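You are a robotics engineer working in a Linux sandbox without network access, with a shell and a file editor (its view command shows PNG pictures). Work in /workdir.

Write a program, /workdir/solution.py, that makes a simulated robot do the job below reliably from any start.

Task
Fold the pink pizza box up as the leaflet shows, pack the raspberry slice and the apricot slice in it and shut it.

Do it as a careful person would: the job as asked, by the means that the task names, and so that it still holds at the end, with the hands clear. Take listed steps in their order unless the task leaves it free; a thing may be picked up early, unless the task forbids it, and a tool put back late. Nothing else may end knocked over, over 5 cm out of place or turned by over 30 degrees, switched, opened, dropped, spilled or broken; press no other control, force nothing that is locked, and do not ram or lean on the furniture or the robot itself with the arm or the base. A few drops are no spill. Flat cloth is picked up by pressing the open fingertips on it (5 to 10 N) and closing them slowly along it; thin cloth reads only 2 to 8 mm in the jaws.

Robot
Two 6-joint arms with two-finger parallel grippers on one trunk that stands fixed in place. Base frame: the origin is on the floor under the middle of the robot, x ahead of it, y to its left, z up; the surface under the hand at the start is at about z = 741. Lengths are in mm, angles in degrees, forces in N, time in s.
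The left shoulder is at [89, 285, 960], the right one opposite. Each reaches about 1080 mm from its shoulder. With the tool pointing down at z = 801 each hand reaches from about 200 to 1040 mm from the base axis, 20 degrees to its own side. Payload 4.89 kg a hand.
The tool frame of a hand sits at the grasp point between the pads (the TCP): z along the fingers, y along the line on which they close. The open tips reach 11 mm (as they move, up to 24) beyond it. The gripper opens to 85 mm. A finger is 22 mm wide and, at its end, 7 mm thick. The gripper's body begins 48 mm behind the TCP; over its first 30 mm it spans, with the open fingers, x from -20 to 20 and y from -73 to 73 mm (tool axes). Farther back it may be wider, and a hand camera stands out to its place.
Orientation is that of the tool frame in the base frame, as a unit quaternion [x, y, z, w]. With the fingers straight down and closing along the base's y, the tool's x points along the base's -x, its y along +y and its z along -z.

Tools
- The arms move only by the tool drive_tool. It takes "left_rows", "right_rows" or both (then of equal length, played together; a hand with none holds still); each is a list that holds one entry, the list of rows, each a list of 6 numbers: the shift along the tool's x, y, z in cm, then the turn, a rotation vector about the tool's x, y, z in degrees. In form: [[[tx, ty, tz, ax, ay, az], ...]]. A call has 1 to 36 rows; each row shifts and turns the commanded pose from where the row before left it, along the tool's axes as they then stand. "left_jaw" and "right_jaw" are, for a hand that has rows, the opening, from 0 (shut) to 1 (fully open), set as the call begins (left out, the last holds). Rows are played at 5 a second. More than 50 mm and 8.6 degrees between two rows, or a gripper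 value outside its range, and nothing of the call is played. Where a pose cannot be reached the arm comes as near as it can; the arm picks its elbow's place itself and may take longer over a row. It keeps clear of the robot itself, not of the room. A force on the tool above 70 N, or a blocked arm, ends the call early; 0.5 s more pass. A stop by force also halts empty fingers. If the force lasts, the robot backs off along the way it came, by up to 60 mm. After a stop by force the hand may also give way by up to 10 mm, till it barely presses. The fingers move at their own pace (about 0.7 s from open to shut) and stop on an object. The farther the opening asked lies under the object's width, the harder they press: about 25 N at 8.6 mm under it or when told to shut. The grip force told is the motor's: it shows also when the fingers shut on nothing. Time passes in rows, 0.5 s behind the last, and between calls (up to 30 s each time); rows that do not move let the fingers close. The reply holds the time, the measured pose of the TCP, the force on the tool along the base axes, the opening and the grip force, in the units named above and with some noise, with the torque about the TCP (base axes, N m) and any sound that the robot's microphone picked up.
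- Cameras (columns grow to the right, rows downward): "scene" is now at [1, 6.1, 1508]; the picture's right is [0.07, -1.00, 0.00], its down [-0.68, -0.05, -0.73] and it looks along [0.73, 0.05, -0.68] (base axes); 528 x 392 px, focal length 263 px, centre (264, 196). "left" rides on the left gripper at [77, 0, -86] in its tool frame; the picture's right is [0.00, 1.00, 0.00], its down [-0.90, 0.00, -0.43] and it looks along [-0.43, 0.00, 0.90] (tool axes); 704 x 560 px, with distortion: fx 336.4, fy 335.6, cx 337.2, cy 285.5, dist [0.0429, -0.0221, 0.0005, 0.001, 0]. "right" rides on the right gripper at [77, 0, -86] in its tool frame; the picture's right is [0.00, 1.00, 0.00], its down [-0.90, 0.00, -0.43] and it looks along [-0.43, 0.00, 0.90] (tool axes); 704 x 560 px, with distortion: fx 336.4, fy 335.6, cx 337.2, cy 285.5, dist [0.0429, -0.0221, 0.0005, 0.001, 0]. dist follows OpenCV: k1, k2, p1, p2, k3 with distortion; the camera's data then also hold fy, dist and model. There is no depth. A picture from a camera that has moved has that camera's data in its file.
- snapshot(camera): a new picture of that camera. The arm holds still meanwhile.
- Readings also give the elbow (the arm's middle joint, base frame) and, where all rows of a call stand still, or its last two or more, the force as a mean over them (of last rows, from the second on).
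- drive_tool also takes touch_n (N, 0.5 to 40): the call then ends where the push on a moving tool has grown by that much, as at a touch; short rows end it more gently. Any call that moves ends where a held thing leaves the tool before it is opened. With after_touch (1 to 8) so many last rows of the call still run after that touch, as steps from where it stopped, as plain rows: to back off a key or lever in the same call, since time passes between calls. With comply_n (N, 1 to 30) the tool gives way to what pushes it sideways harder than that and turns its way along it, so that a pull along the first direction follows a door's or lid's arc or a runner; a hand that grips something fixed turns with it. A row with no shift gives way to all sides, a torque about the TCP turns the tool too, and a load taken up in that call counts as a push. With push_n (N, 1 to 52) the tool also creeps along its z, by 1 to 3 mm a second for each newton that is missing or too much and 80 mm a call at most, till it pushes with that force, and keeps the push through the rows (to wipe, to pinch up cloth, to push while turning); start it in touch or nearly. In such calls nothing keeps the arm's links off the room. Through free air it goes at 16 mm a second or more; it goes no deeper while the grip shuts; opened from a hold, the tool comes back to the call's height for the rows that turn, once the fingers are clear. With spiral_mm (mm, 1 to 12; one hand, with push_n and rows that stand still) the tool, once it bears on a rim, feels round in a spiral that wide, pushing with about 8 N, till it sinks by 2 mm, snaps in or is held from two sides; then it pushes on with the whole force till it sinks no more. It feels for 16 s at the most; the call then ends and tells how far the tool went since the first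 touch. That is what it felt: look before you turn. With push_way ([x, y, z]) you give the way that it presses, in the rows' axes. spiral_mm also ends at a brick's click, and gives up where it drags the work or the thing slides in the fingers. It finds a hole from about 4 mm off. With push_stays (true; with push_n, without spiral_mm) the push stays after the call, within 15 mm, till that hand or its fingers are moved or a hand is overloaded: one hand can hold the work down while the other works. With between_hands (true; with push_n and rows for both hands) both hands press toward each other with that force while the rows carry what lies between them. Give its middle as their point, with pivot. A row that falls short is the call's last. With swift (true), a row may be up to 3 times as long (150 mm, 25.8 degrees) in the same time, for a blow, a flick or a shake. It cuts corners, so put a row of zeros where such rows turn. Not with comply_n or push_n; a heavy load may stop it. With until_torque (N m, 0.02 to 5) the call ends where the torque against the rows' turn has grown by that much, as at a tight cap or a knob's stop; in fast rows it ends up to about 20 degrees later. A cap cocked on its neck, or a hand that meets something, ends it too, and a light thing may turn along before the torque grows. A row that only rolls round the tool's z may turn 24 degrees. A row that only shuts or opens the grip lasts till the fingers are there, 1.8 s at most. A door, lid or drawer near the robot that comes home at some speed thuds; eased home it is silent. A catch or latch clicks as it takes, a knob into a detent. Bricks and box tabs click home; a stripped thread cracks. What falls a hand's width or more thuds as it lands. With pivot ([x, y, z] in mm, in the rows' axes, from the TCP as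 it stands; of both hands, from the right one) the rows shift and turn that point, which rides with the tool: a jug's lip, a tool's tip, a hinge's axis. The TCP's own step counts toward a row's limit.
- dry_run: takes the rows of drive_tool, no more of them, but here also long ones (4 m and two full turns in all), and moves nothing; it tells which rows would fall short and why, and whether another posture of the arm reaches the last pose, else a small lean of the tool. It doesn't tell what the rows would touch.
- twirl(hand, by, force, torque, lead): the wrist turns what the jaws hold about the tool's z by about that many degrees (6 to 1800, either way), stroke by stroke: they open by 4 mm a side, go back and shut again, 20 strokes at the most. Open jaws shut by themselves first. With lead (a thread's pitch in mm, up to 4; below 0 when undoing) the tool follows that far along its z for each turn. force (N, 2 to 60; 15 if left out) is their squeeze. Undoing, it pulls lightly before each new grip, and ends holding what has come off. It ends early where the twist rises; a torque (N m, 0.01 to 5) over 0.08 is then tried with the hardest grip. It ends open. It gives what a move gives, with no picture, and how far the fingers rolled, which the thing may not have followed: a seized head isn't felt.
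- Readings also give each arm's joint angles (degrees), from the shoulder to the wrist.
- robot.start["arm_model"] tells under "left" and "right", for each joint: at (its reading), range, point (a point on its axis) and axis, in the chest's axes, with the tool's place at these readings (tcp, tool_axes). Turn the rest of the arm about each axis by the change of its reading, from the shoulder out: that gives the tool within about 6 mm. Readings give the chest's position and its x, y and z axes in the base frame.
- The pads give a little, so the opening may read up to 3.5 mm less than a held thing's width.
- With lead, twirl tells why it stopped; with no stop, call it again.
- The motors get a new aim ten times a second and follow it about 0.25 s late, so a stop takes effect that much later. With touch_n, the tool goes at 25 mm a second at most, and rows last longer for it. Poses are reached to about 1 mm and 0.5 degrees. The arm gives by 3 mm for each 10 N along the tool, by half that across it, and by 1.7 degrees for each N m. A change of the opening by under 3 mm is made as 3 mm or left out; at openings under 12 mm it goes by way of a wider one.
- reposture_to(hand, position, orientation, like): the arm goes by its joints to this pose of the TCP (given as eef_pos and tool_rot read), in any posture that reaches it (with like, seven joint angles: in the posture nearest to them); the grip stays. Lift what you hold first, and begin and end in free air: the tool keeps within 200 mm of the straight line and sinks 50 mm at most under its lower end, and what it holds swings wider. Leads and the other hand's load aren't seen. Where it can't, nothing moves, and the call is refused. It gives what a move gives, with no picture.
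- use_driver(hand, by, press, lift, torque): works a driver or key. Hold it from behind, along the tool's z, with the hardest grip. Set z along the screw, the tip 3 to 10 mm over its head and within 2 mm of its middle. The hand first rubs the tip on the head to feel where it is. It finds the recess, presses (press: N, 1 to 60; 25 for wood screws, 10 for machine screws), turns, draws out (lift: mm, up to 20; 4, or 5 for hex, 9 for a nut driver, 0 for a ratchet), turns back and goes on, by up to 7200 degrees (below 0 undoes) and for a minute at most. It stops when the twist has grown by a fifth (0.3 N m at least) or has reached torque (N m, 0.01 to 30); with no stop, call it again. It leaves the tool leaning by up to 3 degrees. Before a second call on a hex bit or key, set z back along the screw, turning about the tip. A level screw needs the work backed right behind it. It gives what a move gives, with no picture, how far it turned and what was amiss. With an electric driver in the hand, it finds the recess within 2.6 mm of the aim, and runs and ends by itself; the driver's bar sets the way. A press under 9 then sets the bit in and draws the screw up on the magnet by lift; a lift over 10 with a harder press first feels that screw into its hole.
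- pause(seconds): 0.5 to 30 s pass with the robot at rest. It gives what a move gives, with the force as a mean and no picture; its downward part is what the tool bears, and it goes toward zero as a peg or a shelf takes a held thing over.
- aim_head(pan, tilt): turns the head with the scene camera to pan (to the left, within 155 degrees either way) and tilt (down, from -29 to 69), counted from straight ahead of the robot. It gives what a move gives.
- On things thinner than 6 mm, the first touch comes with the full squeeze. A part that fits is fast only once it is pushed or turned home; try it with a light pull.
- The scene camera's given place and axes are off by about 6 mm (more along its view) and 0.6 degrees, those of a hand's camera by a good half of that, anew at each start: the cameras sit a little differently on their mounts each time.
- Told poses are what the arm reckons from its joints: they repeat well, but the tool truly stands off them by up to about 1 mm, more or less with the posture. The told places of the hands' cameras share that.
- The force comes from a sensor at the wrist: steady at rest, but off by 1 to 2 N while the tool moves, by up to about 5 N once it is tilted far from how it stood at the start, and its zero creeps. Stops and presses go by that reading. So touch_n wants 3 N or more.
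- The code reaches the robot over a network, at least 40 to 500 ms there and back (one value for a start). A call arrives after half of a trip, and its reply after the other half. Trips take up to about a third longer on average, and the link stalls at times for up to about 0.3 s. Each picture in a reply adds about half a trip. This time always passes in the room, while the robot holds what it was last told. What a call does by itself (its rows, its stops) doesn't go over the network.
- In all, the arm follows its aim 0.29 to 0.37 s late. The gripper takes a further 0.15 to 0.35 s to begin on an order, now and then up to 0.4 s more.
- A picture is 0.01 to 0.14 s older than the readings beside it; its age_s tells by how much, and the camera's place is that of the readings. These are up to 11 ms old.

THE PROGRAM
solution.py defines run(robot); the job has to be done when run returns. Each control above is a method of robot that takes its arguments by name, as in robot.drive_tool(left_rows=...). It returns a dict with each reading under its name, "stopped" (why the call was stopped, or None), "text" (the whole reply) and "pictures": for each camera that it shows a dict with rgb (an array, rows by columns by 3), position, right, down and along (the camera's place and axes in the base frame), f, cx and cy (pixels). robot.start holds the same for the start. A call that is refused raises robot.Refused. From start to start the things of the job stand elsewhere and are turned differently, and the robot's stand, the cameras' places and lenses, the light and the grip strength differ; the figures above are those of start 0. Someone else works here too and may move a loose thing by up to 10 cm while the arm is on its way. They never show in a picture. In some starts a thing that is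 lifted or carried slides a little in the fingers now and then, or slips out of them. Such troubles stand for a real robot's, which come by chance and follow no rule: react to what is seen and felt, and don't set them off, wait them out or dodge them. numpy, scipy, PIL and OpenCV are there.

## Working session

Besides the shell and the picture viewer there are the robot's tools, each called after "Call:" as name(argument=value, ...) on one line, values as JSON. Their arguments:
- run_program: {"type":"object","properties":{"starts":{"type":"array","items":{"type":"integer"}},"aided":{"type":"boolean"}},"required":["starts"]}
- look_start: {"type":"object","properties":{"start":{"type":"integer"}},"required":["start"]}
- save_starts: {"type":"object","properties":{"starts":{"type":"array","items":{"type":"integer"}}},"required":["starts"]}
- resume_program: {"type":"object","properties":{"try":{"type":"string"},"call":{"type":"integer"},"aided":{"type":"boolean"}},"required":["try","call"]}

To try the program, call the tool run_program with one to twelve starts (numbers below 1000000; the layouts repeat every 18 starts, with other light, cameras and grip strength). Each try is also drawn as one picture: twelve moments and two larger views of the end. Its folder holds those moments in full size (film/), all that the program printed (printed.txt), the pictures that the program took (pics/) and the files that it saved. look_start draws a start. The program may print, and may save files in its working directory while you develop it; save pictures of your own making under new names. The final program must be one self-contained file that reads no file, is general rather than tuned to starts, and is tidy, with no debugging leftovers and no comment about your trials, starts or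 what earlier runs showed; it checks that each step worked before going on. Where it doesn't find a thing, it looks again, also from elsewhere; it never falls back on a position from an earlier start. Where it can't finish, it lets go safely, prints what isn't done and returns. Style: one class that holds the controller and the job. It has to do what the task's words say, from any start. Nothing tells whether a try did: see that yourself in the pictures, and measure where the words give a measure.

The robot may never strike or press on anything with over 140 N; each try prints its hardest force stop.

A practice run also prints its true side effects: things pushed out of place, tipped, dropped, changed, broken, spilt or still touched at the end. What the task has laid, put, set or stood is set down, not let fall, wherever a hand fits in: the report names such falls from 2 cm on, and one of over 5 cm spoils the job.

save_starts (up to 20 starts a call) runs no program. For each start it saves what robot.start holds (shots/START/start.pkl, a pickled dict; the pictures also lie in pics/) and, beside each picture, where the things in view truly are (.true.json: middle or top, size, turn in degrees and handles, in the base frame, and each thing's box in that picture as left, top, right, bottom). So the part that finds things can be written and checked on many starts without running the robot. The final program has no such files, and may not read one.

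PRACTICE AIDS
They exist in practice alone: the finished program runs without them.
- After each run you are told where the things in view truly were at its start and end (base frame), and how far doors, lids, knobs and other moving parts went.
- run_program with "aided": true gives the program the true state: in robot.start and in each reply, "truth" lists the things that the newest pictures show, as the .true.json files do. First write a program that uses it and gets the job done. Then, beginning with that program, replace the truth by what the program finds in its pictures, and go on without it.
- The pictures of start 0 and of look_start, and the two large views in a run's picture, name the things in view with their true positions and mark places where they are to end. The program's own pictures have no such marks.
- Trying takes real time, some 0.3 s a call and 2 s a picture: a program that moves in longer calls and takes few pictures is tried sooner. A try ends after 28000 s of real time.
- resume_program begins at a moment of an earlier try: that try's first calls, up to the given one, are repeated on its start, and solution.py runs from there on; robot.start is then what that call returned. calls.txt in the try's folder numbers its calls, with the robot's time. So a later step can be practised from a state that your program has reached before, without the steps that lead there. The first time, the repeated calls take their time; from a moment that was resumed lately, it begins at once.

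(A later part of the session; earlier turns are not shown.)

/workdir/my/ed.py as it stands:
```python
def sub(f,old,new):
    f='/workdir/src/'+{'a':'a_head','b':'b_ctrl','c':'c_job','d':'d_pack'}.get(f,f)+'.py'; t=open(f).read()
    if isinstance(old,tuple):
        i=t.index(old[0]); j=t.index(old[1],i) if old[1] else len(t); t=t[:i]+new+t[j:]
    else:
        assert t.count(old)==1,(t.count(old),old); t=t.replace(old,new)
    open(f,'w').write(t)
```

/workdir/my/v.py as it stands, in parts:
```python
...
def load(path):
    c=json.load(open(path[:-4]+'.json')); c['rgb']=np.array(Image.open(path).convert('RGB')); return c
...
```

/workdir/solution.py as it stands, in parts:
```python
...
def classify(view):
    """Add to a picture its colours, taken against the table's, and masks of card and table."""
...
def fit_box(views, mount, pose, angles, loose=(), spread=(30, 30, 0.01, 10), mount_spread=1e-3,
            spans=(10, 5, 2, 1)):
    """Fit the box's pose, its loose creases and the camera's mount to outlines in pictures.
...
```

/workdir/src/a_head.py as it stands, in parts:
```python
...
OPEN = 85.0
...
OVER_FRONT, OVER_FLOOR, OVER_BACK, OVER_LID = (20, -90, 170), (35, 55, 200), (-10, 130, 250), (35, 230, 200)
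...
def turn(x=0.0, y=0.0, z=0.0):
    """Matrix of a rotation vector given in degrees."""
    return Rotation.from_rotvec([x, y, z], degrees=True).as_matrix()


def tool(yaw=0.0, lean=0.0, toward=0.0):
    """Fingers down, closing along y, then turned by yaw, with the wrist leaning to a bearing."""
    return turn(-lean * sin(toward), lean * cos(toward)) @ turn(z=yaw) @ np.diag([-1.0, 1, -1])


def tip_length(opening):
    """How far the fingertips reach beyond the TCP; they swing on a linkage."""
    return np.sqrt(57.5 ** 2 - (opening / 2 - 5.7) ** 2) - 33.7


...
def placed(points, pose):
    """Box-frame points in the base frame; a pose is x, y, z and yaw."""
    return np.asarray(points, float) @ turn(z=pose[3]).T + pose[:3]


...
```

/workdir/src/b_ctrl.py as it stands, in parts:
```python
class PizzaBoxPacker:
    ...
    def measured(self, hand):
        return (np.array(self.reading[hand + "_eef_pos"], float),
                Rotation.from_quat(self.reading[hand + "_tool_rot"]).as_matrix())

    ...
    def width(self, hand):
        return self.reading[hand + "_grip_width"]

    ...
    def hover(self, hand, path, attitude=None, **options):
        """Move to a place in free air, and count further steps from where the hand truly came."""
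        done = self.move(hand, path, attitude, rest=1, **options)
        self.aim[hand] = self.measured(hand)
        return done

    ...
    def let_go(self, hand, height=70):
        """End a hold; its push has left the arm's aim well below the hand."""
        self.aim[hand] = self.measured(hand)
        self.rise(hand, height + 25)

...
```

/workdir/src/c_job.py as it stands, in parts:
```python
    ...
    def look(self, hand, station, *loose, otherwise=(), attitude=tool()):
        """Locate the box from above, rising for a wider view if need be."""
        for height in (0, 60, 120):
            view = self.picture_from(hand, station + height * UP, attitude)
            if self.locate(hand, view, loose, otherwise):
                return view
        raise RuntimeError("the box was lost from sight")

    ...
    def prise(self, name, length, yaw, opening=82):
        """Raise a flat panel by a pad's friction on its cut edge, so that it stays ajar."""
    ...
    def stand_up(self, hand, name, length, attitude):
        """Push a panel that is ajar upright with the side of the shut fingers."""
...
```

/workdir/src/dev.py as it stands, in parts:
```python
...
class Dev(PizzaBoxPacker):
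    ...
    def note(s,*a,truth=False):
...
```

```bash
cd /workdir; cat src/d_pack.py; cat src/dev.py; cat my/full.sh; cat my/sm.py; cat my/ed.py
```

```text
    # ----- Packing -----

    def slices(self, hand, view, around, reach):
        """Box-frame poses of the slices in a hand's picture."""
        found = find_slices(view, self.mount[hand], placed(around, self.box), reach)
        found = [self.in_box_frame(*pose) for pose in found]
        self.note("slices", *[[*middle, *Rotation.from_matrix(axes).as_euler("ZYX", degrees=True)] for middle, axes in found])
        return [(middle, axes) for middle, axes in found if 0 < middle[2] < 65 and axes[2, 2] > 0.7]

    def loose_slice(self):
        """Look along the table for the nearest slice that lies outside the box."""
        for x, y in ((70, -270), (50, -430), (130, -150), (-50, -200), (130, -350), (-50, -400), (40, -580)):
            view = self.picture_from("right", (x, y, 150), tool(0, 10, 180))
            found = [pose for pose in self.slices("right", view, (x, y, 20), 230) if abs(pose[0][:2]).max() > 75]
            if found:
                return min(found, key=lambda pose: np.linalg.norm(pose[0]))
        raise RuntimeError("a slice was not found")

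    def choose_grip(self, middle, axes, place):
        """The hand, and its lean along the slice, that reach both a slice and its place most easily."""
        options = []
        for hand, cost in (("right", 0), ("left", 22)):
            for lean in range(0, 36, 5):
                for flipped in (axes, axes @ turn(z=180)):
                    grip = tool(0, lean, 180)
                    if (self.reaches(hand, middle + (5, 0, 0), flipped @ grip)
                            and self.reaches(hand, place + (5, 0, 0), grip)):
                        outward = flipped[:, 0] @ unit(middle - self.shoulder(hand))
                        options.append((cost + lean - 5 * outward, hand, flipped, grip))
        if not options:
            raise RuntimeError("a slice lies out of reach")
        return min(options, key=lambda option: option[0])[1:]

    def pick(self, hand, middle, axes, grip):
        """Take a slice by its long sides, barely squeezing it. Tells whether it is held."""
        attitude = axes @ grip
        self.rise(hand, 200 if hand == "left" else 110)
        self.hover(hand, [(*middle[:2], self.waypoint(hand)[0][2])], self.reachable(hand, middle + 200 * UP, attitude), jaw=44)
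        views, pose = [], (placed(middle, self.box), turn(z=self.box[3]) @ axes)
        for offset in (axes @ (15, 30, 0) + 70 * UP, 38 * UP):
            views.append(self.picture_from(hand, self.in_box_frame(*pose)[0] + offset, attitude))
            # The lattice repeats along the slice, so the fit starts from its neighbouring crosses too.
            *pose, match = max((fit_slice(views, self.mount[hand], pose[0] + 18 * step * pose[1][:, 0], pose[1])
                                for step in range(-2, 3)), key=lambda fit: fit[2])
            if match < 0.72:
                self.note("close", match)
                return False
        found, axes = self.in_box_frame(*pose)
        self.note("close", match, found - middle, found, Rotation.from_matrix(axes).as_euler("ZYX", degrees=True))
        attitude = axes @ grip
        tip = found + axes[:, 2] * (FINGER * abs(grip[2, 0]) - 5.5)
        tip[2] = max(tip[2], 1.5 + FINGER * abs(attitude[2, 0]) + 29 * abs(attitude[2, 1]))
        self.hover(hand, [tip + 24 * axes[:, 2]], attitude, step=15)
        self.move(hand, [tip], attitude, step=6, rest=2)
        self.note("down", self.force(hand))
        self.move(hand, [tip], attitude, jaw=39.8, rest=5)
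        for opening in (32.7, 32, 31.2, 30.4, 29.6):
            for jaw in (opening + 3.5, opening):
                self.move(hand, [tip], attitude, jaw=jaw, rest=5)
            self.note("grip", opening, self.width(hand), self.reading[hand + "_gripper_force"], self.force(hand))
            if self.reading[hand + "_gripper_force"] > 0.7:
                return self.move(hand, [(*tip[:2], CARRY + tip[2] - found[2])], attitude, step=10)
        return False

    def put(self, hand, place, grip):
        """Carry the held slice low over the front wall and set it down on the box's floor."""
        level = (FINGER * abs(grip[2, 0]) - 5.5) * UP
        before = np.array([0, -120, CARRY])
        if not self.hover(hand, [before + level], grip, step=20):
            return
        view = self.picture(hand)
        *pose, match = fit_slice([view], self.mount[hand], placed(before, self.box), turn(z=self.box[3]),
                                 self.width(hand))
        if not self.locate(hand, view):
            self.look(hand, (-10, -60, 150))
            self.hover(hand, [before + level], grip, step=20)
        (middle, axes), (tip, attitude) = self.in_box_frame(*pose), self.waypoint(hand)
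        self.note("held", match, middle, Rotation.from_matrix(axes).as_euler("ZYX", degrees=True), self.reading[hand + "_gripper_force"])
        if match > 0.7 and (np.linalg.norm(middle - before) > 4 or axes[0, 0] < cos(4)):
            level, grip = (tip - middle) @ axes, axes.T @ attitude
        grip = self.slant(hand, (before + level, grip), ((*place[:2], CARRY) + level, grip)) @ grip
        if self.hover(hand, [before + level, (*place[:2], CARRY) + level], grip, step=20):
            self.move(hand, [place + level], grip, step=8, rest=2)
            self.note("put", self.force(hand), self.reading[hand + "_gripper_force"])

    def pack(self):
        places = [np.array([0, y, CARD + SLICE[2] / 2]) for y in (27, -26)]
        self.park("left")
        for _ in range(8):
            view = self.look("right", (10, -20, 150))
            inside = [pose for pose in self.slices("right", view, places[0], 100) if abs(pose[0][:2]).max() <= 75]

            def lies_at(pose, place):
                return (abs(pose[0] - place) < (16, 8, 10)).all() and abs(pose[1][0, 0]) > cos(8)

            vacant = [place for place in places if not any(lies_at(pose, place) for pose in inside)]
            if not vacant:
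                return
            astray = [pose for pose in inside if not any(lies_at(pose, place) for place in places)]
            middle, axes = max(astray, key=lambda pose: pose[0][2]) if astray else self.loose_slice()
            hand, axes, grip = self.choose_grip(middle, axes, vacant[0])
            self.note("choice", hand, np.degrees(np.arcsin(abs(grip[2, 0]))))
            if hand == "left":
                self.park("right")
            if self.pick(hand, middle, axes, grip):
                self.put(hand, vacant[0], grip)
            self.move(hand, [self.waypoint(hand)], jaw=40, rest=6)
            self.rise(hand, 200 if hand == "left" else 110)
            if hand == "left":
                self.park("left")
        raise RuntimeError("the slices could not be packed")

    # ----- Shutting -----

    def lower_lid(self):
        """Bring the lid over and rock it down with the left hand, while the right one tucks its flap in."""
        def behind(back, slope, distance):
            return on_lid(back, slope, distance) + OPEN / 2 * unit((0, 1, -1)), tool(0, 45, 90)

        def rock(lean, y=70.6, z=30):
            return (0, y - OPEN / 2 * cos(lean), z + OPEN / 2 * sin(lean)), tool(0, lean, 90)

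        self.hold_down("right", (0, -76, 38.3), tool(90, 15, -90), OVER_BACK, "back", "lid", force=22, above=90)
        self.hover("left", [((0, 300, 230), tool(0, 30, 90)), ((0, 290, 90), tool(0, 45, 90)), behind(35, 40, 115)], jaw=OPEN)
        self.move("left", [behind(45, 52, 115), behind(60, 70, 112), behind(75, 90, 100),
                           rock(45, 112, 55), rock(45, 98, 29), rock(42, 80), rock(36, 72)], step=12, rest=2)
        self.note("lid", self.force("left"), truth=True)
        tip, attitude = self.waypoint("right")
        self.aim["right"] = self.measured("right")
        self.hover("right", [tip + (0, -4, 25), tip + (0, -30, 35)], attitude, step=10)
        self.note("left go", self.force("left"), truth=True)
        attitude = self.stance(90, 3)
        self.hover("right", [(0, -108, 58)], attitude)
        self.move("left", [rock(30), rock(25)], step=8, rest=2)
        self.note("rock25", self.waypoint("left")[0], self.force("left"), truth=True)

        def face(y, z):
            return 0, y - FINGER, z + 7 * abs(attitude[2, 1])

        self.move("right", [face(-80, 58), face(-70, 53), face(-63, 49), face(-54, 47)], attitude, step=4, rest=2)
        self.note("flap", self.force("right"), truth=True)
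        self.move("left", [rock(22), rock(19), rock(16.5)], step=3, rest=2)
        self.note("rock19", self.waypoint("left")[0], self.force("left"), truth=True)
        self.move("right", [face(-61, 47)], attitude)
        self.move("left", [rock(14)], step=3, rest=2)
        self.note("rock14", self.waypoint("left")[0], self.force("left"), truth=True)
        self.move("right", [face(-90, 60)], attitude, step=10)
        self.move("left", [rock(12), rock(10)], step=3, rest=2)
        self.note("rock10", self.waypoint("left")[0], self.force("left"), truth=True)
        self.move("left", [rock(10, 75, 36), rock(10, 85, 60), rock(10, 150, 160)], step=15)
        self.move("right", [face(-49, 58), face(-49, 40.5)], attitude, step=5, rest=3)
        self.note("flush", self.waypoint("right")[0], self.force("right"), truth=True)
        self.move("right", [face(-49, 60), face(-130, 100)], attitude, step=15)

    def shut(self):
        for _ in range(3):
            self.lower_lid()
            self.angles.update({"back": 87, "lid": 92, "flap": 87})
            self.look("left", (35, 170, 130), "lid", attitude=tool(0, 35, 90), otherwise=[
                {"back": back, "lid": lid, "flap": 55} for back, lid in ((86, 80), (83, 68), (68, 56), (51, 47))])
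            if self.angles["lid"] > 86:
                return
        raise RuntimeError("the lid does not stay shut")

    # ----- The job -----

    def withdraw(self):
        """Let go of whatever is held, and take both hands clear."""
        for hand in sorted(self.aim, key=lambda hand: -self.waypoint(hand)[0][2]):
            try:
                self.aim[hand] = self.measured(hand)
                self.move(hand, [self.waypoint(hand)], jaw=min(self.width(hand) + 8, OPEN), rest=6)
                self.park(hand)
            except (RuntimeError, self.robot.Refused) as trouble:
                print(f"The {hand} hand could not be taken clear: {trouble}.")

    def work(self):
        steps = [("laying the flat box ready", self.make_room),
                 ("raising the sides", self.fold_sides),
                 ("turning the ears in", self.fold_ears),
                 ("raising the front wall", self.crease_front),
                 ("locking the front wall", self.fold_front),
                 ("creasing the lid's wings and flap", self.crease_lid),
                 ("raising the back wall", self.raise_lid),
                 ("packing the slices", self.pack),
                 ("shutting the lid", self.shut)]
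        for index, (_, step) in enumerate(steps):
            try:
                step()
            except (RuntimeError, self.robot.Refused) as trouble:
                print(f"Stopped: {trouble}. Not done: {', '.join(name for name, _ in steps[index:])}.")
                break
        self.withdraw()

import sys, pickle, traceback
NAMES={'left side':'nS','right side':'fS','left back ear':'nB','right back ear':'fB','left front ear':'nF','right front ear':'fF','front wall':'front','wall top':'top','inner wall':'inner','back wall':'back','lid':'lid','lid flap':'flap','left lid wing':'nW','right lid wing':'fW'}
def fmt(x):
    if isinstance(x,(bool,np.bool_,str)) or x is None: return str(x)
    if isinstance(x,dict): return ' '.join(f'{k}={fmt(v)}' for k,v in x.items())
    if isinstance(x,(list,tuple,np.ndarray)): return '['+' '.join(fmt(v) for v in x)+']'
    return f'{round(float(x),2 if 0<x<1 else 1):g}'
class Dev(PizzaBoxPacker):
    def __init__(s,robot):
        sys.stdout=open('log.txt','w',buffering=1); np.set_printoptions(suppress=True,precision=1,linewidth=200)
        super().__init__(robot); s.n=0; s.T={}; s.shown={}; s.fresh=False
    def move(s,hand,path,attitude=None,**k):
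        o=k.get('jaw'); o=s.opening[hand] if o is None else o
        sp=[s.spare_reach(hand,placed(t+a[:,2]*(23.5-tip_length(o)),s.box),turn(z=s.box[3])@a) for t,a in (path if attitude is None else [(p,attitude) for p in path])]
        if sp and min(sp)<6: print(fmt(s.reading['clock']),' TIGHT',hand,fmt(min(sp)),[f'{f.name}:{f.lineno}' for f in traceback.extract_stack()[-3:-1]])
        r=super().move(hand,path,attitude,**k)
        if np.linalg.norm(s.force(hand))>30 and 'push_n' not in k: print(fmt(s.reading['clock']),' HARD',hand,fmt(s.force(hand)),[f'{f.name}:{f.lineno}' for f in traceback.extract_stack()[-3:-1]])
        if not r or 'thud' in s.reading['text']: print(fmt(s.reading['clock']),' EVENT',hand,s.reading['stopped'],'thud' in s.reading['text'])
        return r
    def keep(s,r):
        s.T.update({t['name'].replace('pink pizza box','').strip():t for t in r.get('truth',[])}); s.fresh=True
    def picture(s,camera):
        r=s.robot.snapshot(camera=camera); s.n+=1; s.keep(r)
        pickle.dump(dict(view=r['pictures'][camera],truth=dict(s.T),box=s.box,angles=dict(s.angles),mount=s.mount[camera]),open(f'v{s.n:03d}_{camera}.pkl','wb'))
        return classify(r['pictures'][camera])
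    def note(s,*a,truth=False):
        if truth and s.T and s.verbose:
            s.keep(s.robot.snapshot(camera='scene')) if s.verbose is True else s.picture(s.verbose)
        x={}
        if s.fresh and '' in s.T:
            s.fresh=False; t=s.T['']; d=np.array([*(turn(z=-s.box[3])@(t['centre']-s.box[:3]))[:2],t['yaw']-s.box[3]])
            if abs(d-s.shown.get('off',0)).max()>1.3: x['OFF']=s.shown['off']=d
            for k,n in NAMES.items():
                if k in s.T and abs(s.T[k]['now']-s.shown.get(k,0))>1: x[n]=s.shown[k]=s.T[k]['now']
        print(fmt(s.reading['clock']),f'v{s.n}' if a[0] in('look','calibrate') else '',*map(fmt,a),'|' if x else '',fmt(x))
    verbose=True; loud=None
    def mark(s,name):
        st=dict(aim=s.aim,opening=s.opening,mount=s.mount,box=s.box,angles=s.angles,clock=s.reading['clock'])
        pickle.dump(st,open(f'state_{name}.pkl','wb')); print('==',name,s.reading['clock'])
    def stages(s,*names):
        try:
            for n in names:
                if s.loud is not None: s.verbose=s.loud.get(n,False)
                s.mark(n); getattr(s,n)()
            s.mark('end')
        except Exception as e:
            print('FAILED',str(e)[:90],[f'{f.name}:{f.lineno}' for f in traceback.extract_tb(e.__traceback__)][1:]); print(s.reading['text'][:400]); s.picture('left'); s.picture('right')
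    def restore(s,path):
        st=pickle.load(open(path,'rb')) if isinstance(path,str) else pickle.loads(path); st.pop('clock'); s.__dict__.update(st); s.keep(s.robot.snapshot(camera='scene'))
sh /workdir/my/build.sh <<F
def run(robot):
    s=Dev(robot); s.loud=dict($1)
    s.stages('make_room','fold_sides','fold_ears','crease_front','fold_front','crease_lid','raise_lid','pack','shut'); s.picture('left'); s.picture('right'); s.note('last'); s.withdraw(); s.picture('scene'); s.shown={}; s.note('END')
F
cd /workdir; python3 -c "import solution"
import sys,re
# compact digest of logs: python3 my/sm.py RUNPREFIX [stage...]
import glob
for f in sorted(glob.glob(f'/workdir/runs/{sys.argv[1]}*/log.txt'),key=lambda f:int(re.search(r'start(\d+)',f)[1])):
    T={}; st=None; out={}; cnt={}
    def close():
        keys={'fold_sides':'nS fS','fold_ears':'nS fS nB fB nF fF','crease_front':'nS fS front','fold_front':'nS fS top','crease_lid':'nW fW flap','raise_lid':'back lid nW','pack':'','shut':'back lid flap nW fW','make_room':''}[st].split()
        out[st]=' '.join(f'{k}{v}' for k,v in cnt.items())+' '+'/'.join(f'{T.get(k,0):.0f}' for k in keys)
    extra=''; lo=1
    for l in open(f):
        if l.startswith('=='):
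            if st: close()
            st=l.split()[1]; cnt={}
            if st=='end': st=None; extra+=' OK '+l.split()[2]
            continue
        if l.startswith('FAILED'): close(); st=None; extra+=' '+l.strip()[:130]
        T.update({k:float(v) for k,v in re.findall(r'(\w+)=(-?[\d.]+)',l)})
        w=l.split()
        if len(w)>1 and w[1] in('prise','over','ear','swung','pinch','seat','choice','put','rock25'): cnt[w[1][:2]]=cnt.get(w[1][:2],0)+1
        if len(w)>4 and w[2]=='look': lo=min(lo,float(w[4]))
    print(re.search(r'start(\d+)',f)[1]+':',' |'.join(out.values()),'| share',lo,extra)
def sub(f,old,new):
    f='/workdir/src/'+{'a':'a_head','b':'b_ctrl','c':'c_job','d':'d_pack'}.get(f,f)+'.py'; t=open(f).read()
    if isinstance(old,tuple):
        i=t.index(old[0]); j=t.index(old[1],i) if old[1] else len(t); t=t[:i]+new+t[j:]
    else:
        assert t.count(old)==1,(t.count(old),old); t=t.replace(old,new)
    open(f,'w').write(t)
```

```bash
cd /workdir; ls runs | tail -15; d=$(ls -d runs/041*start1 runs/041*start1_* 2>/dev/null | head -1); echo $d; ls $d | head -80; tail -12 $d/log.txt | cut -c1-220; cat my/build.sh; cat my/sheet.py
```

```text
040_start14
040_start15
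040_start16
040_start17
040_start3
041_start1
041_start10
041_start11
041_start12
041_start2
041_start3
041_start5
041_start6
041_start8
041_start9
runs/041_start1
calls.txt
film
film.png
log.txt
pics
printed.txt
solution.py
state_crease_front.pkl
state_crease_lid.pkl
state_fold_ears.pkl
state_fold_front.pkl
state_fold_sides.pkl
state_make_room.pkl
v001_scene.pkl
v002_left.pkl
v003_left.pkl
v004_left.pkl
v005_left.pkl
v006_left.pkl
v007_scene.pkl
v008_left.pkl
v009_left.pkl
v010_right.pkl
v011_right.pkl
v012_right.pkl
v013_left.pkl
v014_left.pkl
v015_left.pkl
v016_left.pkl
v017_left.pkl
v018_left.pkl
v019_left.pkl
v020_left.pkl
v021_left.pkl
v022_right.pkl
v023_right.pkl
v024_right.pkl
v025_right.pkl
v026_left.pkl
v027_left.pkl
v028_left.pkl
v029_right.pkl
v030_right.pkl
v031_right.pkl
v032_left.pkl
v033_left.pkl
v034_left.pkl
v035_left.pkl
v036_left.pkl
v037_left.pkl
v038_left.pkl
v039_right.pkl
v040_left.pkl
v041_right.pkl
v042_scene.pkl
left_torque: [0.16, -0.06, 0.0]
left_grip_width: 0.0
left_gripper_force: 20.1
left_joint angles: [-11.5, 31.1, 0.0, 76.0, 107.2, 90.2, -8.0]
left_elbow: [277.2, 457.1, 1323.9]
right_eef_pos: [733.6, 330.9, 769.8]
right_tool_rot: [0.71, -0.626, -0.174, -0.271]
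right_force: [1.2,
578.1  last  
591.8  HARD right [-1.3 -1.8 42.5] ['run:1190', 'withdraw:1116']
593.7  EVENT right stopped in row 4 (right hand): the held thing left the tool; the commanded pose is now the measured one False
599.7  END | OFF=[2.5 0.2 0.56] nS=91 fS=91.9 nB=80.2 fB=78.8 nF=89.5 fF=89.5 front=89.3 top=82.8 inner=96.1 flap=44.6 nW=91.8 fW=87.7
cd /workdir; cat src/a_head.py src/b_ctrl.py src/c_job.py src/d_pack.py src/dev.py > solution.py 2>/dev/null; cat >> solution.py
import pickle,sys,numpy as np,cv2
ims=[pickle.load(open(f,'rb'))['view']['rgb'][...,::-1] for f in sys.argv[2:]]
ims=[cv2.resize(np.ascontiguousarray(i,np.uint8),(704,560)) for i in ims]
n=2 if len(ims)<5 else 3
while len(ims)%n: ims.append(ims[0]*0)
im=np.vstack([np.hstack(ims[i:i+n]) for i in range(0,len(ims),n)])
if n==3: im=cv2.resize(im,None,fx=.7,fy=.7,interpolation=cv2.INTER_AREA)
cv2.imwrite(sys.argv[1],im)
```

```bash
cd /workdir; for f in runs/04[01]*/log.txt; do echo $f; grep -h -B1 -A1 EVENT $f | cut -c1-170; done | head -150
```

```text
runs/040_start13/log.txt
runs/040_start14/log.txt
runs/040_start15/log.txt
runs/040_start16/log.txt
runs/040_start17/log.txt
runs/040_start3/log.txt
runs/041_start1/log.txt
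396.6  bend 30 [-0.9 -2 4.4] 32.8  
398.8  EVENT right stopped in row 5 (right hand): the held thing left the tool; the commanded pose is now the measured one False
398.8  bend 48 [0.38 -0.3 2.4] 28.5  
--
591.8  HARD right [-1.3 -1.8 42.5] ['run:1190', 'withdraw:1116']
593.7  EVENT right stopped in row 4 (right hand): the held thing left the tool; the commanded pose is now the measured one False
599.7  END | OFF=[2.5 0.2 0.56] nS=91 fS=91.9 nB=80.2 fB=78.8 nF=89.5 fF=89.5 front=89.3 top=82.8 inner=96.1 flap=44.6 nW=91.8 fW=87.7
runs/041_start10/log.txt
runs/041_start11/log.txt
40.4  feel 7 [0.34 -0.1 -5.1] [-1.1 0.74 4.7]  
46.6  EVENT left stopped in row 3 (left hand): the held thing left the tool; the commanded pose is now the measured one False
48.8 v9 look left 0.96 [-59.9 35.1 -14.6] []  
55.5  feel 7 [0.47 -0.3 -5.2] [-1.4 -0.3 3.9]  
59  EVENT left stopped in row 3 (left hand): the held thing left the tool; the commanded pose is now the measured one False
61.1 v10 look left 0.93 [-3.8 9.9 -0.5] []  
runs/041_start12/log.txt
368.3  bend 10 [-0.2 -1 2.5] 37.4  
370.1  EVENT right stopped in row 5 (right hand): the held thing left the tool; the commanded pose is now the measured one False
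370.1  bend 30 [-0.5 -0.4 2.1] 32.9  
runs/041_start2/log.txt
366.6  bend 10 [-0.6 -2 1.2] 35.9  
368.4  EVENT right stopped in row 4 (right hand): the held thing left the tool; the commanded pose is now the measured one False
368.4  bend 30 [-0.3 -0.5 1] 32.4  
370.8  EVENT right stopped in row 5 (right hand): the held thing left the tool; the commanded pose is now the measured one False
370.8  bend 48 [-1.1 1.6 1.5] 37.8  
--
624.3  held 0.83 [-0.5 -120.3 58.8] [0.18 -0 -0] 1.2  
629.7  EVENT right stopped in row 8 (right hand): the held thing left the tool; the commanded pose is now the measured one False
629.7  put [-0.3 0.76 -0.1] 1.5  
runs/041_start3/log.txt
runs/041_start5/log.txt
368.3  bend 30 [0.83 -2.7 4.6] 31.8  
371.3  EVENT right stopped in row 5 (right hand): the held thing left the tool; the commanded pose is now the measured one False
371.3  bend 48 [0.6 -2 1.2] 29.6  
--
548.2  HARD right [-1 -3 43.6] ['run:1190', 'withdraw:1116']
549.7  EVENT right stopped in row 4 (right hand): the held thing left the tool; the commanded pose is now the measured one False
555.3  END | nS=90.8 fS=90.8 nB=79.2 fB=79 nF=89.5 fF=89.5 front=89.3 top=83.8 inner=95.1 flap=44.1 nW=90.1 fW=89.8
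runs/041_start6/log.txt
372.7  bend 10 [-0.8 -3.3 3.5] 37.2  
374.8  EVENT right stopped in row 5 (right hand): the held thing left the tool; the commanded pose is now the measured one False
374.8  bend 30 [0.1 -1.6 2.8] 33.1  
376.5  EVENT right stopped in row 5 (right hand): the held thing left the tool; the commanded pose is now the measured one False
376.5  bend 48 [-0.2 -0.7 2.2] 28.1  
379.7  EVENT right stopped in row 5 (right hand): the held thing left the tool; the commanded pose is now the measured one False
379.7  bend 62 [-0.5 0.77 1.6] 23.5  
--
558.3  HARD right [0.05 -2.2 42.8] ['run:1190', 'withdraw:1116']
559.6  EVENT right stopped in row 4 (right hand): the held thing left the tool; the commanded pose is now the measured one False
565  END | OFF=[-1.4 -0.1 -0.2] nS=90.8 fS=91.7 nB=77.7 fB=78.9 nF=89.5 fF=89.5 front=89.3 top=84.4 inner=94.5 flap=44 nW=90 fW=90.1
runs/041_start8/log.txt
41.5  feel 7 [1.1 -0 -5.4] [-1.6 0.24 5]  
47.2  EVENT left stopped in row 3 (left hand): the held thing left the tool; the commanded pose is now the measured one False
49.6 v9 look left 0.93 [-65.3 7.4 -12] []  
--
374.8  bend 48 [-0 -4.2 4.5] 28.2  
376.9  EVENT right stopped in row 4 (right hand): the held thing left the tool; the commanded pose is now the measured one False
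376.9  bend 62 [-1.4 -0 0.4] 23.7  
runs/041_start9/log.txt
46.9  feel 7 [-0 0.14 -4.6] [-0.8 0.97 4.8]  
55.3  EVENT left stopped in row 3 (left hand): the held thing left the tool; the commanded pose is now the measured one False
57.6 v9 look left 0.94 [-17.2 77.1 -15.1] []  
65  feel 7 [-0.1 -0.7 -5.1] [-1.1 0.74 4.5]  
68.5  EVENT left stopped in row 3 (left hand): the held thing left the tool; the commanded pose is now the measured one False
70.8 v10 look left 0.91 [-1.3 13.2 -0.3] []  
--
381.8  bend 30 [-0.4 -6.7 7.4] 30.9  
383.6  EVENT right stopped in row 4 (right hand): the held thing left the tool; the commanded pose is now the measured one False
383.6  bend 48 [1.1 4.5 0.8] 29.2  
```

```bash
cd /workdir; grep -h -A3 "stand flap" runs/041_start*/log.txt | grep look | cut -c1-150; cat > my/t_flap.py <<'E'
import sys,glob,re,pickle
sys.path.insert(0,'/workdir')
from solution import *
from multiprocessing import Pool
def job(f):
    L=open(f).read().split('\n'); i=[k for k,l in enumerate(L) if 'stand flap' in l]
    if not i: return ''
    n=int(re.search(r'v(\d+) look',[l for l in L[i[0]:] if ' look ' in l][0])[1]); out=f.split('/')[-2]
    for m in (n-1,n):
        d=pickle.load(open(glob.glob(f[:-7]+f'v{m:03d}_*')[0],'rb')); v=classify(d['view']); out+=f" || true {d['truth']['lid flap']['now']:.0f}:"
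        for a in (0,45):
            _,p,an,s=fit_box([v],d['mount'],d['box'],{**d['angles'],'flap':a,'far wing':90},['flap'])
            out+=f" {an['flap']:.0f}({s:.2f})"
    return out
with Pool(4) as p: print('\n'.join(p.map(job,sorted(glob.glob('/workdir/runs/04[01]*/log.txt')))))
E
python3 my/t_flap.py; python3 my/sheet.py /tmp/s.png runs/041_start1/v036_left.pkl runs/041_start1/v037_left.pkl
```

```text
578.1 v37 look left 0.94 [-0.1 -0 -0.1] [-32.6] | flap=44.6
529.7 v39 look left 0.98 [-0 -0.1 -0.1] [45.2] | flap=44.1
536.4 v40 look left 0.99 [-2 -0.6 0.27] []  
531.8 v40 look left 0.98 [0.03 0.39 0.06] [46.4] | flap=44.3
538.4 v41 look left 0.99 [-2.3 -0.7 -0] [] | OFF=[1.5 -1.2 0.48]
541.6 v40 look left 0.93 [0.11 -0 -0.1] [-32.2] | flap=42.9
532.5 v40 look left 0.93 [0.3 0.71 -0.1] [47] | flap=44.1
539.2 v41 look left 0.97 [-1.8 -0.5 0.29] []  
567.2 v40 look left 0.92 [-0.4 -0 0] [-34.5] | OFF=[2.3 -0.4 0.02] flap=44.1
538.2 v40 look left 0.95 [-0.2 0.29 -0.1] [-33] | flap=44.1
547.6 v40 look left 0.95 [-0.4 0.22 -0] [-32.2] | flap=44
541.6 v40 look left 0.93 [-0.2 0.28 0] [-34.7] | flap=44.7
559.9 v39 look left 0.94 [0.23 -0.2 0.06] [-32.4] | flap=44
040_start13 || true 0: -0(0.98) 11(0.98) || true 43: -32(0.96) 45(0.98)
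040_start14 || true 0: -8(0.92) 13(0.93) || true 46: -35(0.91) 47(0.94)
040_start15 || true 0: -1(0.99) 11(0.99) || true 44: -33(0.97) 45(0.99)
040_start16 || true 0: 1(0.98) 10(0.99) || true 45: -32(0.97) 45(0.99)
040_start17 || true 0: -1(0.96) 9(0.96) || true 44: -32(0.93) 44(0.95)

041_start1 || true 0: 1(0.96) 8(0.97) || true 45: -33(0.94) 45(0.96)
041_start10 || true 0: -3(0.98) 10(0.99) || true 44: -32(0.95) 45(0.97)
041_start11 || true 0: -3(0.97) 14(0.98) || true 44: -35(0.96) 47(0.98)
041_start12 || true 0: 0(0.95) 11(0.95) || true 43: -32(0.92) 44(0.95)
041_start2 || true 0: -7(0.95) 15(0.94) || true 44: -36(0.91) 47(0.94)
041_start3 || true 0: -2(0.96) 11(0.95) || true 44: -34(0.94) 45(0.96)
041_start5 || true 0: -3(0.96) 13(0.95) || true 44: -33(0.94) 46(0.96)
041_start6 || true 0: -4(0.94) 11(0.94) || true 44: -33(0.95) 46(0.97)
041_start8 || true 0: -3(0.95) 13(0.94) || true 45: -35(0.93) 46(0.94)
041_start9 || true 0: -2(0.96) 11(0.97) || true 44: -32(0.94) 44(0.96)
```

View /tmp/s.png

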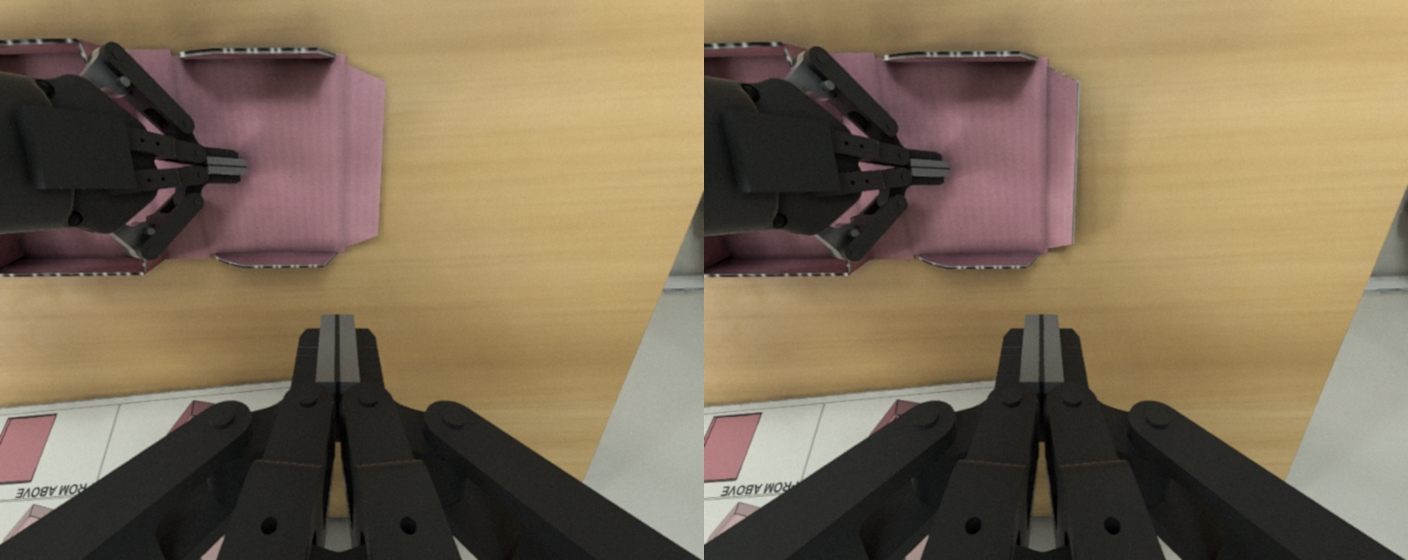

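```bash
cd /workdir; cp -r src src_041; cd my; cat > e.py <<'E'
from ed import sub
sub('a','import cv2\n','import re\n\nimport cv2\n')
sub('a','CARRY = 58.0','CARRY = 56.0')
sub('a','def blank_panels():','''def difference(start, end):
    """The shift in mm and the turn in degrees that lead from one pose to another, in the first's axes."""
    return (end[0] - start[0]) @ start[1], Rotation.from_matrix(start[1].T @ end[1]).as_rotvec(degrees=True)


def subdivide(poses, step):
    """The poses after the first, with so many between them that none lies over step mm from the last."""
    dense = []
    for start, end in zip(poses, poses[1:]):
        shift, swing = difference(start, end)
        count = int(max(np.linalg.norm(shift) / step, np.linalg.norm(swing) / 8)) + 1
        dense += [(start[0] + start[1] @ shift * part, start[1] @ turn(*swing * part))
                  for part in np.linspace(0, 1, count + 1)[1:]]
    return dense


def blank_panels():''')
sub('b',('    def move(self','    def hover('),'''    def holds(self, hand):
        return self.width(hand) > 1.2 and self.reading[hand + "_gripper_force"] > 0.5

    def move(self, hand, path, attitude=None, jaw=None, step=40, rest=0, **options):
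        """Lead the fingertips along waypoints, or along points at one attitude.

        Rows are step mm long at most; rest rows stand still at the end. Gives False, and ends
        there, if the hand loses what it carries.
        """
        carrying = jaw is None and self.holds(hand)
        if jaw is not None:
            self.opening[hand] = jaw
            options[hand + "_jaw"] = float(jaw / OPEN)
        goals = [self.aim[hand]]
        for tip, axes in path if attitude is None else [(point, attitude) for point in path]:
            axes = turn(z=self.box[3]) @ axes
            goals.append((placed(tip, self.box) - axes[:, 2] * tip_length(self.opening[hand]), axes))
        ahead = subdivide(goals + goals[-1:] * rest, step)
        while ahead:
            poses = [self.aim[hand], *ahead[:36]]
            rows = [np.append(shift / 10, swing).tolist() for shift, swing in map(difference, poses, poses[1:])]
            self.reading = self.robot.drive_tool(**{hand + "_rows": [rows]}, **options)
            why = self.reading["stopped"] or "out of reach" * ("out of reach" in self.reading["text"])
            if not why:
                self.aim[hand], ahead = poses[-1], ahead[36:]
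                continue
            self.aim = {name: self.measured(name) for name in self.aim}
            if "left the tool" not in why:
                raise RuntimeError(f"the {hand} arm was held up ({why})")
            self.note("EVENT", hand, why[:18], carrying, self.holds(hand))
            if carrying and not self.holds(hand):
                break
            # Card that gives way between the fingers also ends a call in this way.
            played = int(re.search(r"\\d+", why)[0])
            ahead = subdivide([self.aim[hand], *(ahead[played:] or ahead[-1:])], step)
        return self.holds(hand) or not carrying

''')
sub('c',('        self.prise("flap"','        self.let_go("right", 100)'),'''        for _ in range(3):
            self.prise("flap", 31.2, 0, 60)
            self.stand_up("left", "flap", 31.2, tool(-90))
            self.move("left", [(0, 285, 26), (0, 290, 60)], tool(-90), step=15)
            self.angles["flap"] = 45
            self.look("left", OVER_LID, "flap")
            if self.angles["flap"] > 28:
                break
        else:
            raise RuntimeError("the lid's flap could not be creased")
''')
sub('c','held = self.width("left") > 1.2 and self.move("left", arc, step=6, rest=2) and self.width("left") > 1.2','held = self.holds("left") and self.move("left", arc, step=6, rest=2)')
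sub('dev',"' EVENT',hand","' LOST',hand")
E
python3 e.py; cd ..; grep -h "grip " runs/04[01]*/log.txt | cut -c1-90 | awk 'NR%3==0' | head -40; grep -h -E " (held|put) " runs/0{39,40,41}*/log.txt | awk '{print $2,$NF}' | sort | uniq -c | head -40; grep -h "left the tool" runs/041_start1/calls.txt | head -3
```

```text
581.6  grip 2.9 [-1 -0.5 1.7] 24.6  
338.8  grip 2.7 [-0.5 -0.1 -0.6] 20.8  
733.4  grip 32.7 31.5 1.8 [0.38 0.16 0.6]  
606.6  grip 2.7 [0.82 0.02 0.1] 35  
359.1  grip 2.8 [0.02 0.73 -0.7] 26.1  
768.8  grip 32 32.5 1 [-0.6 1.2 2]  
563.2  grip 2.9 [-0.1 0.11 3.6] 24  
681.7  grip 32.7 32.8 1.2 [0.69 -0.1 0.8]  
295.7  grip 2.9 [2.2 0.02 -0.3] 33.9  
619.1  grip 32 32.4 1.3 [-2.8 -0.6 -0.3]  
551.3  grip 2.8 [0.62 -2.4 3.1] 34.1  
651.7  grip 32 31.2 2.5 [-0.2 0.31 0.9]  
552.5  grip 2.7 [0.45 -0.2 -0.4] 37.8  
655.4  grip 32.7 33.1 1.2 [-1 0.6 0.3]  
310.5  grip 2.9 [-0.3 -1.4 1.8] 17  
     19 EVENT False
      1 RuntimeError('the reach)')
      1 held 0.5
      1 held 0.6
      2 held 0.7
      1 held 0.8
      3 held 0.9
      2 held 1
      1 held 1.1
      2 held 1.2
      1 held 1.3
      2 held 1.4
      1 held 1.5
      1 held 1.6
      1 held 1.7
      1 held 1.8
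      1 held 1.9
      1 held 2.7
      2 put 0.4
      3 put 0.5
      3 put 0.6
      1 put 0.9
      1 put 1
      1 put 1.1
      3 put 1.2
      1 put 1.4
      2 put 1.5
      1 put 1.6
      1 put 1.8
      1 put 2
      2 put 2.3
      1 the 'move:409']
```

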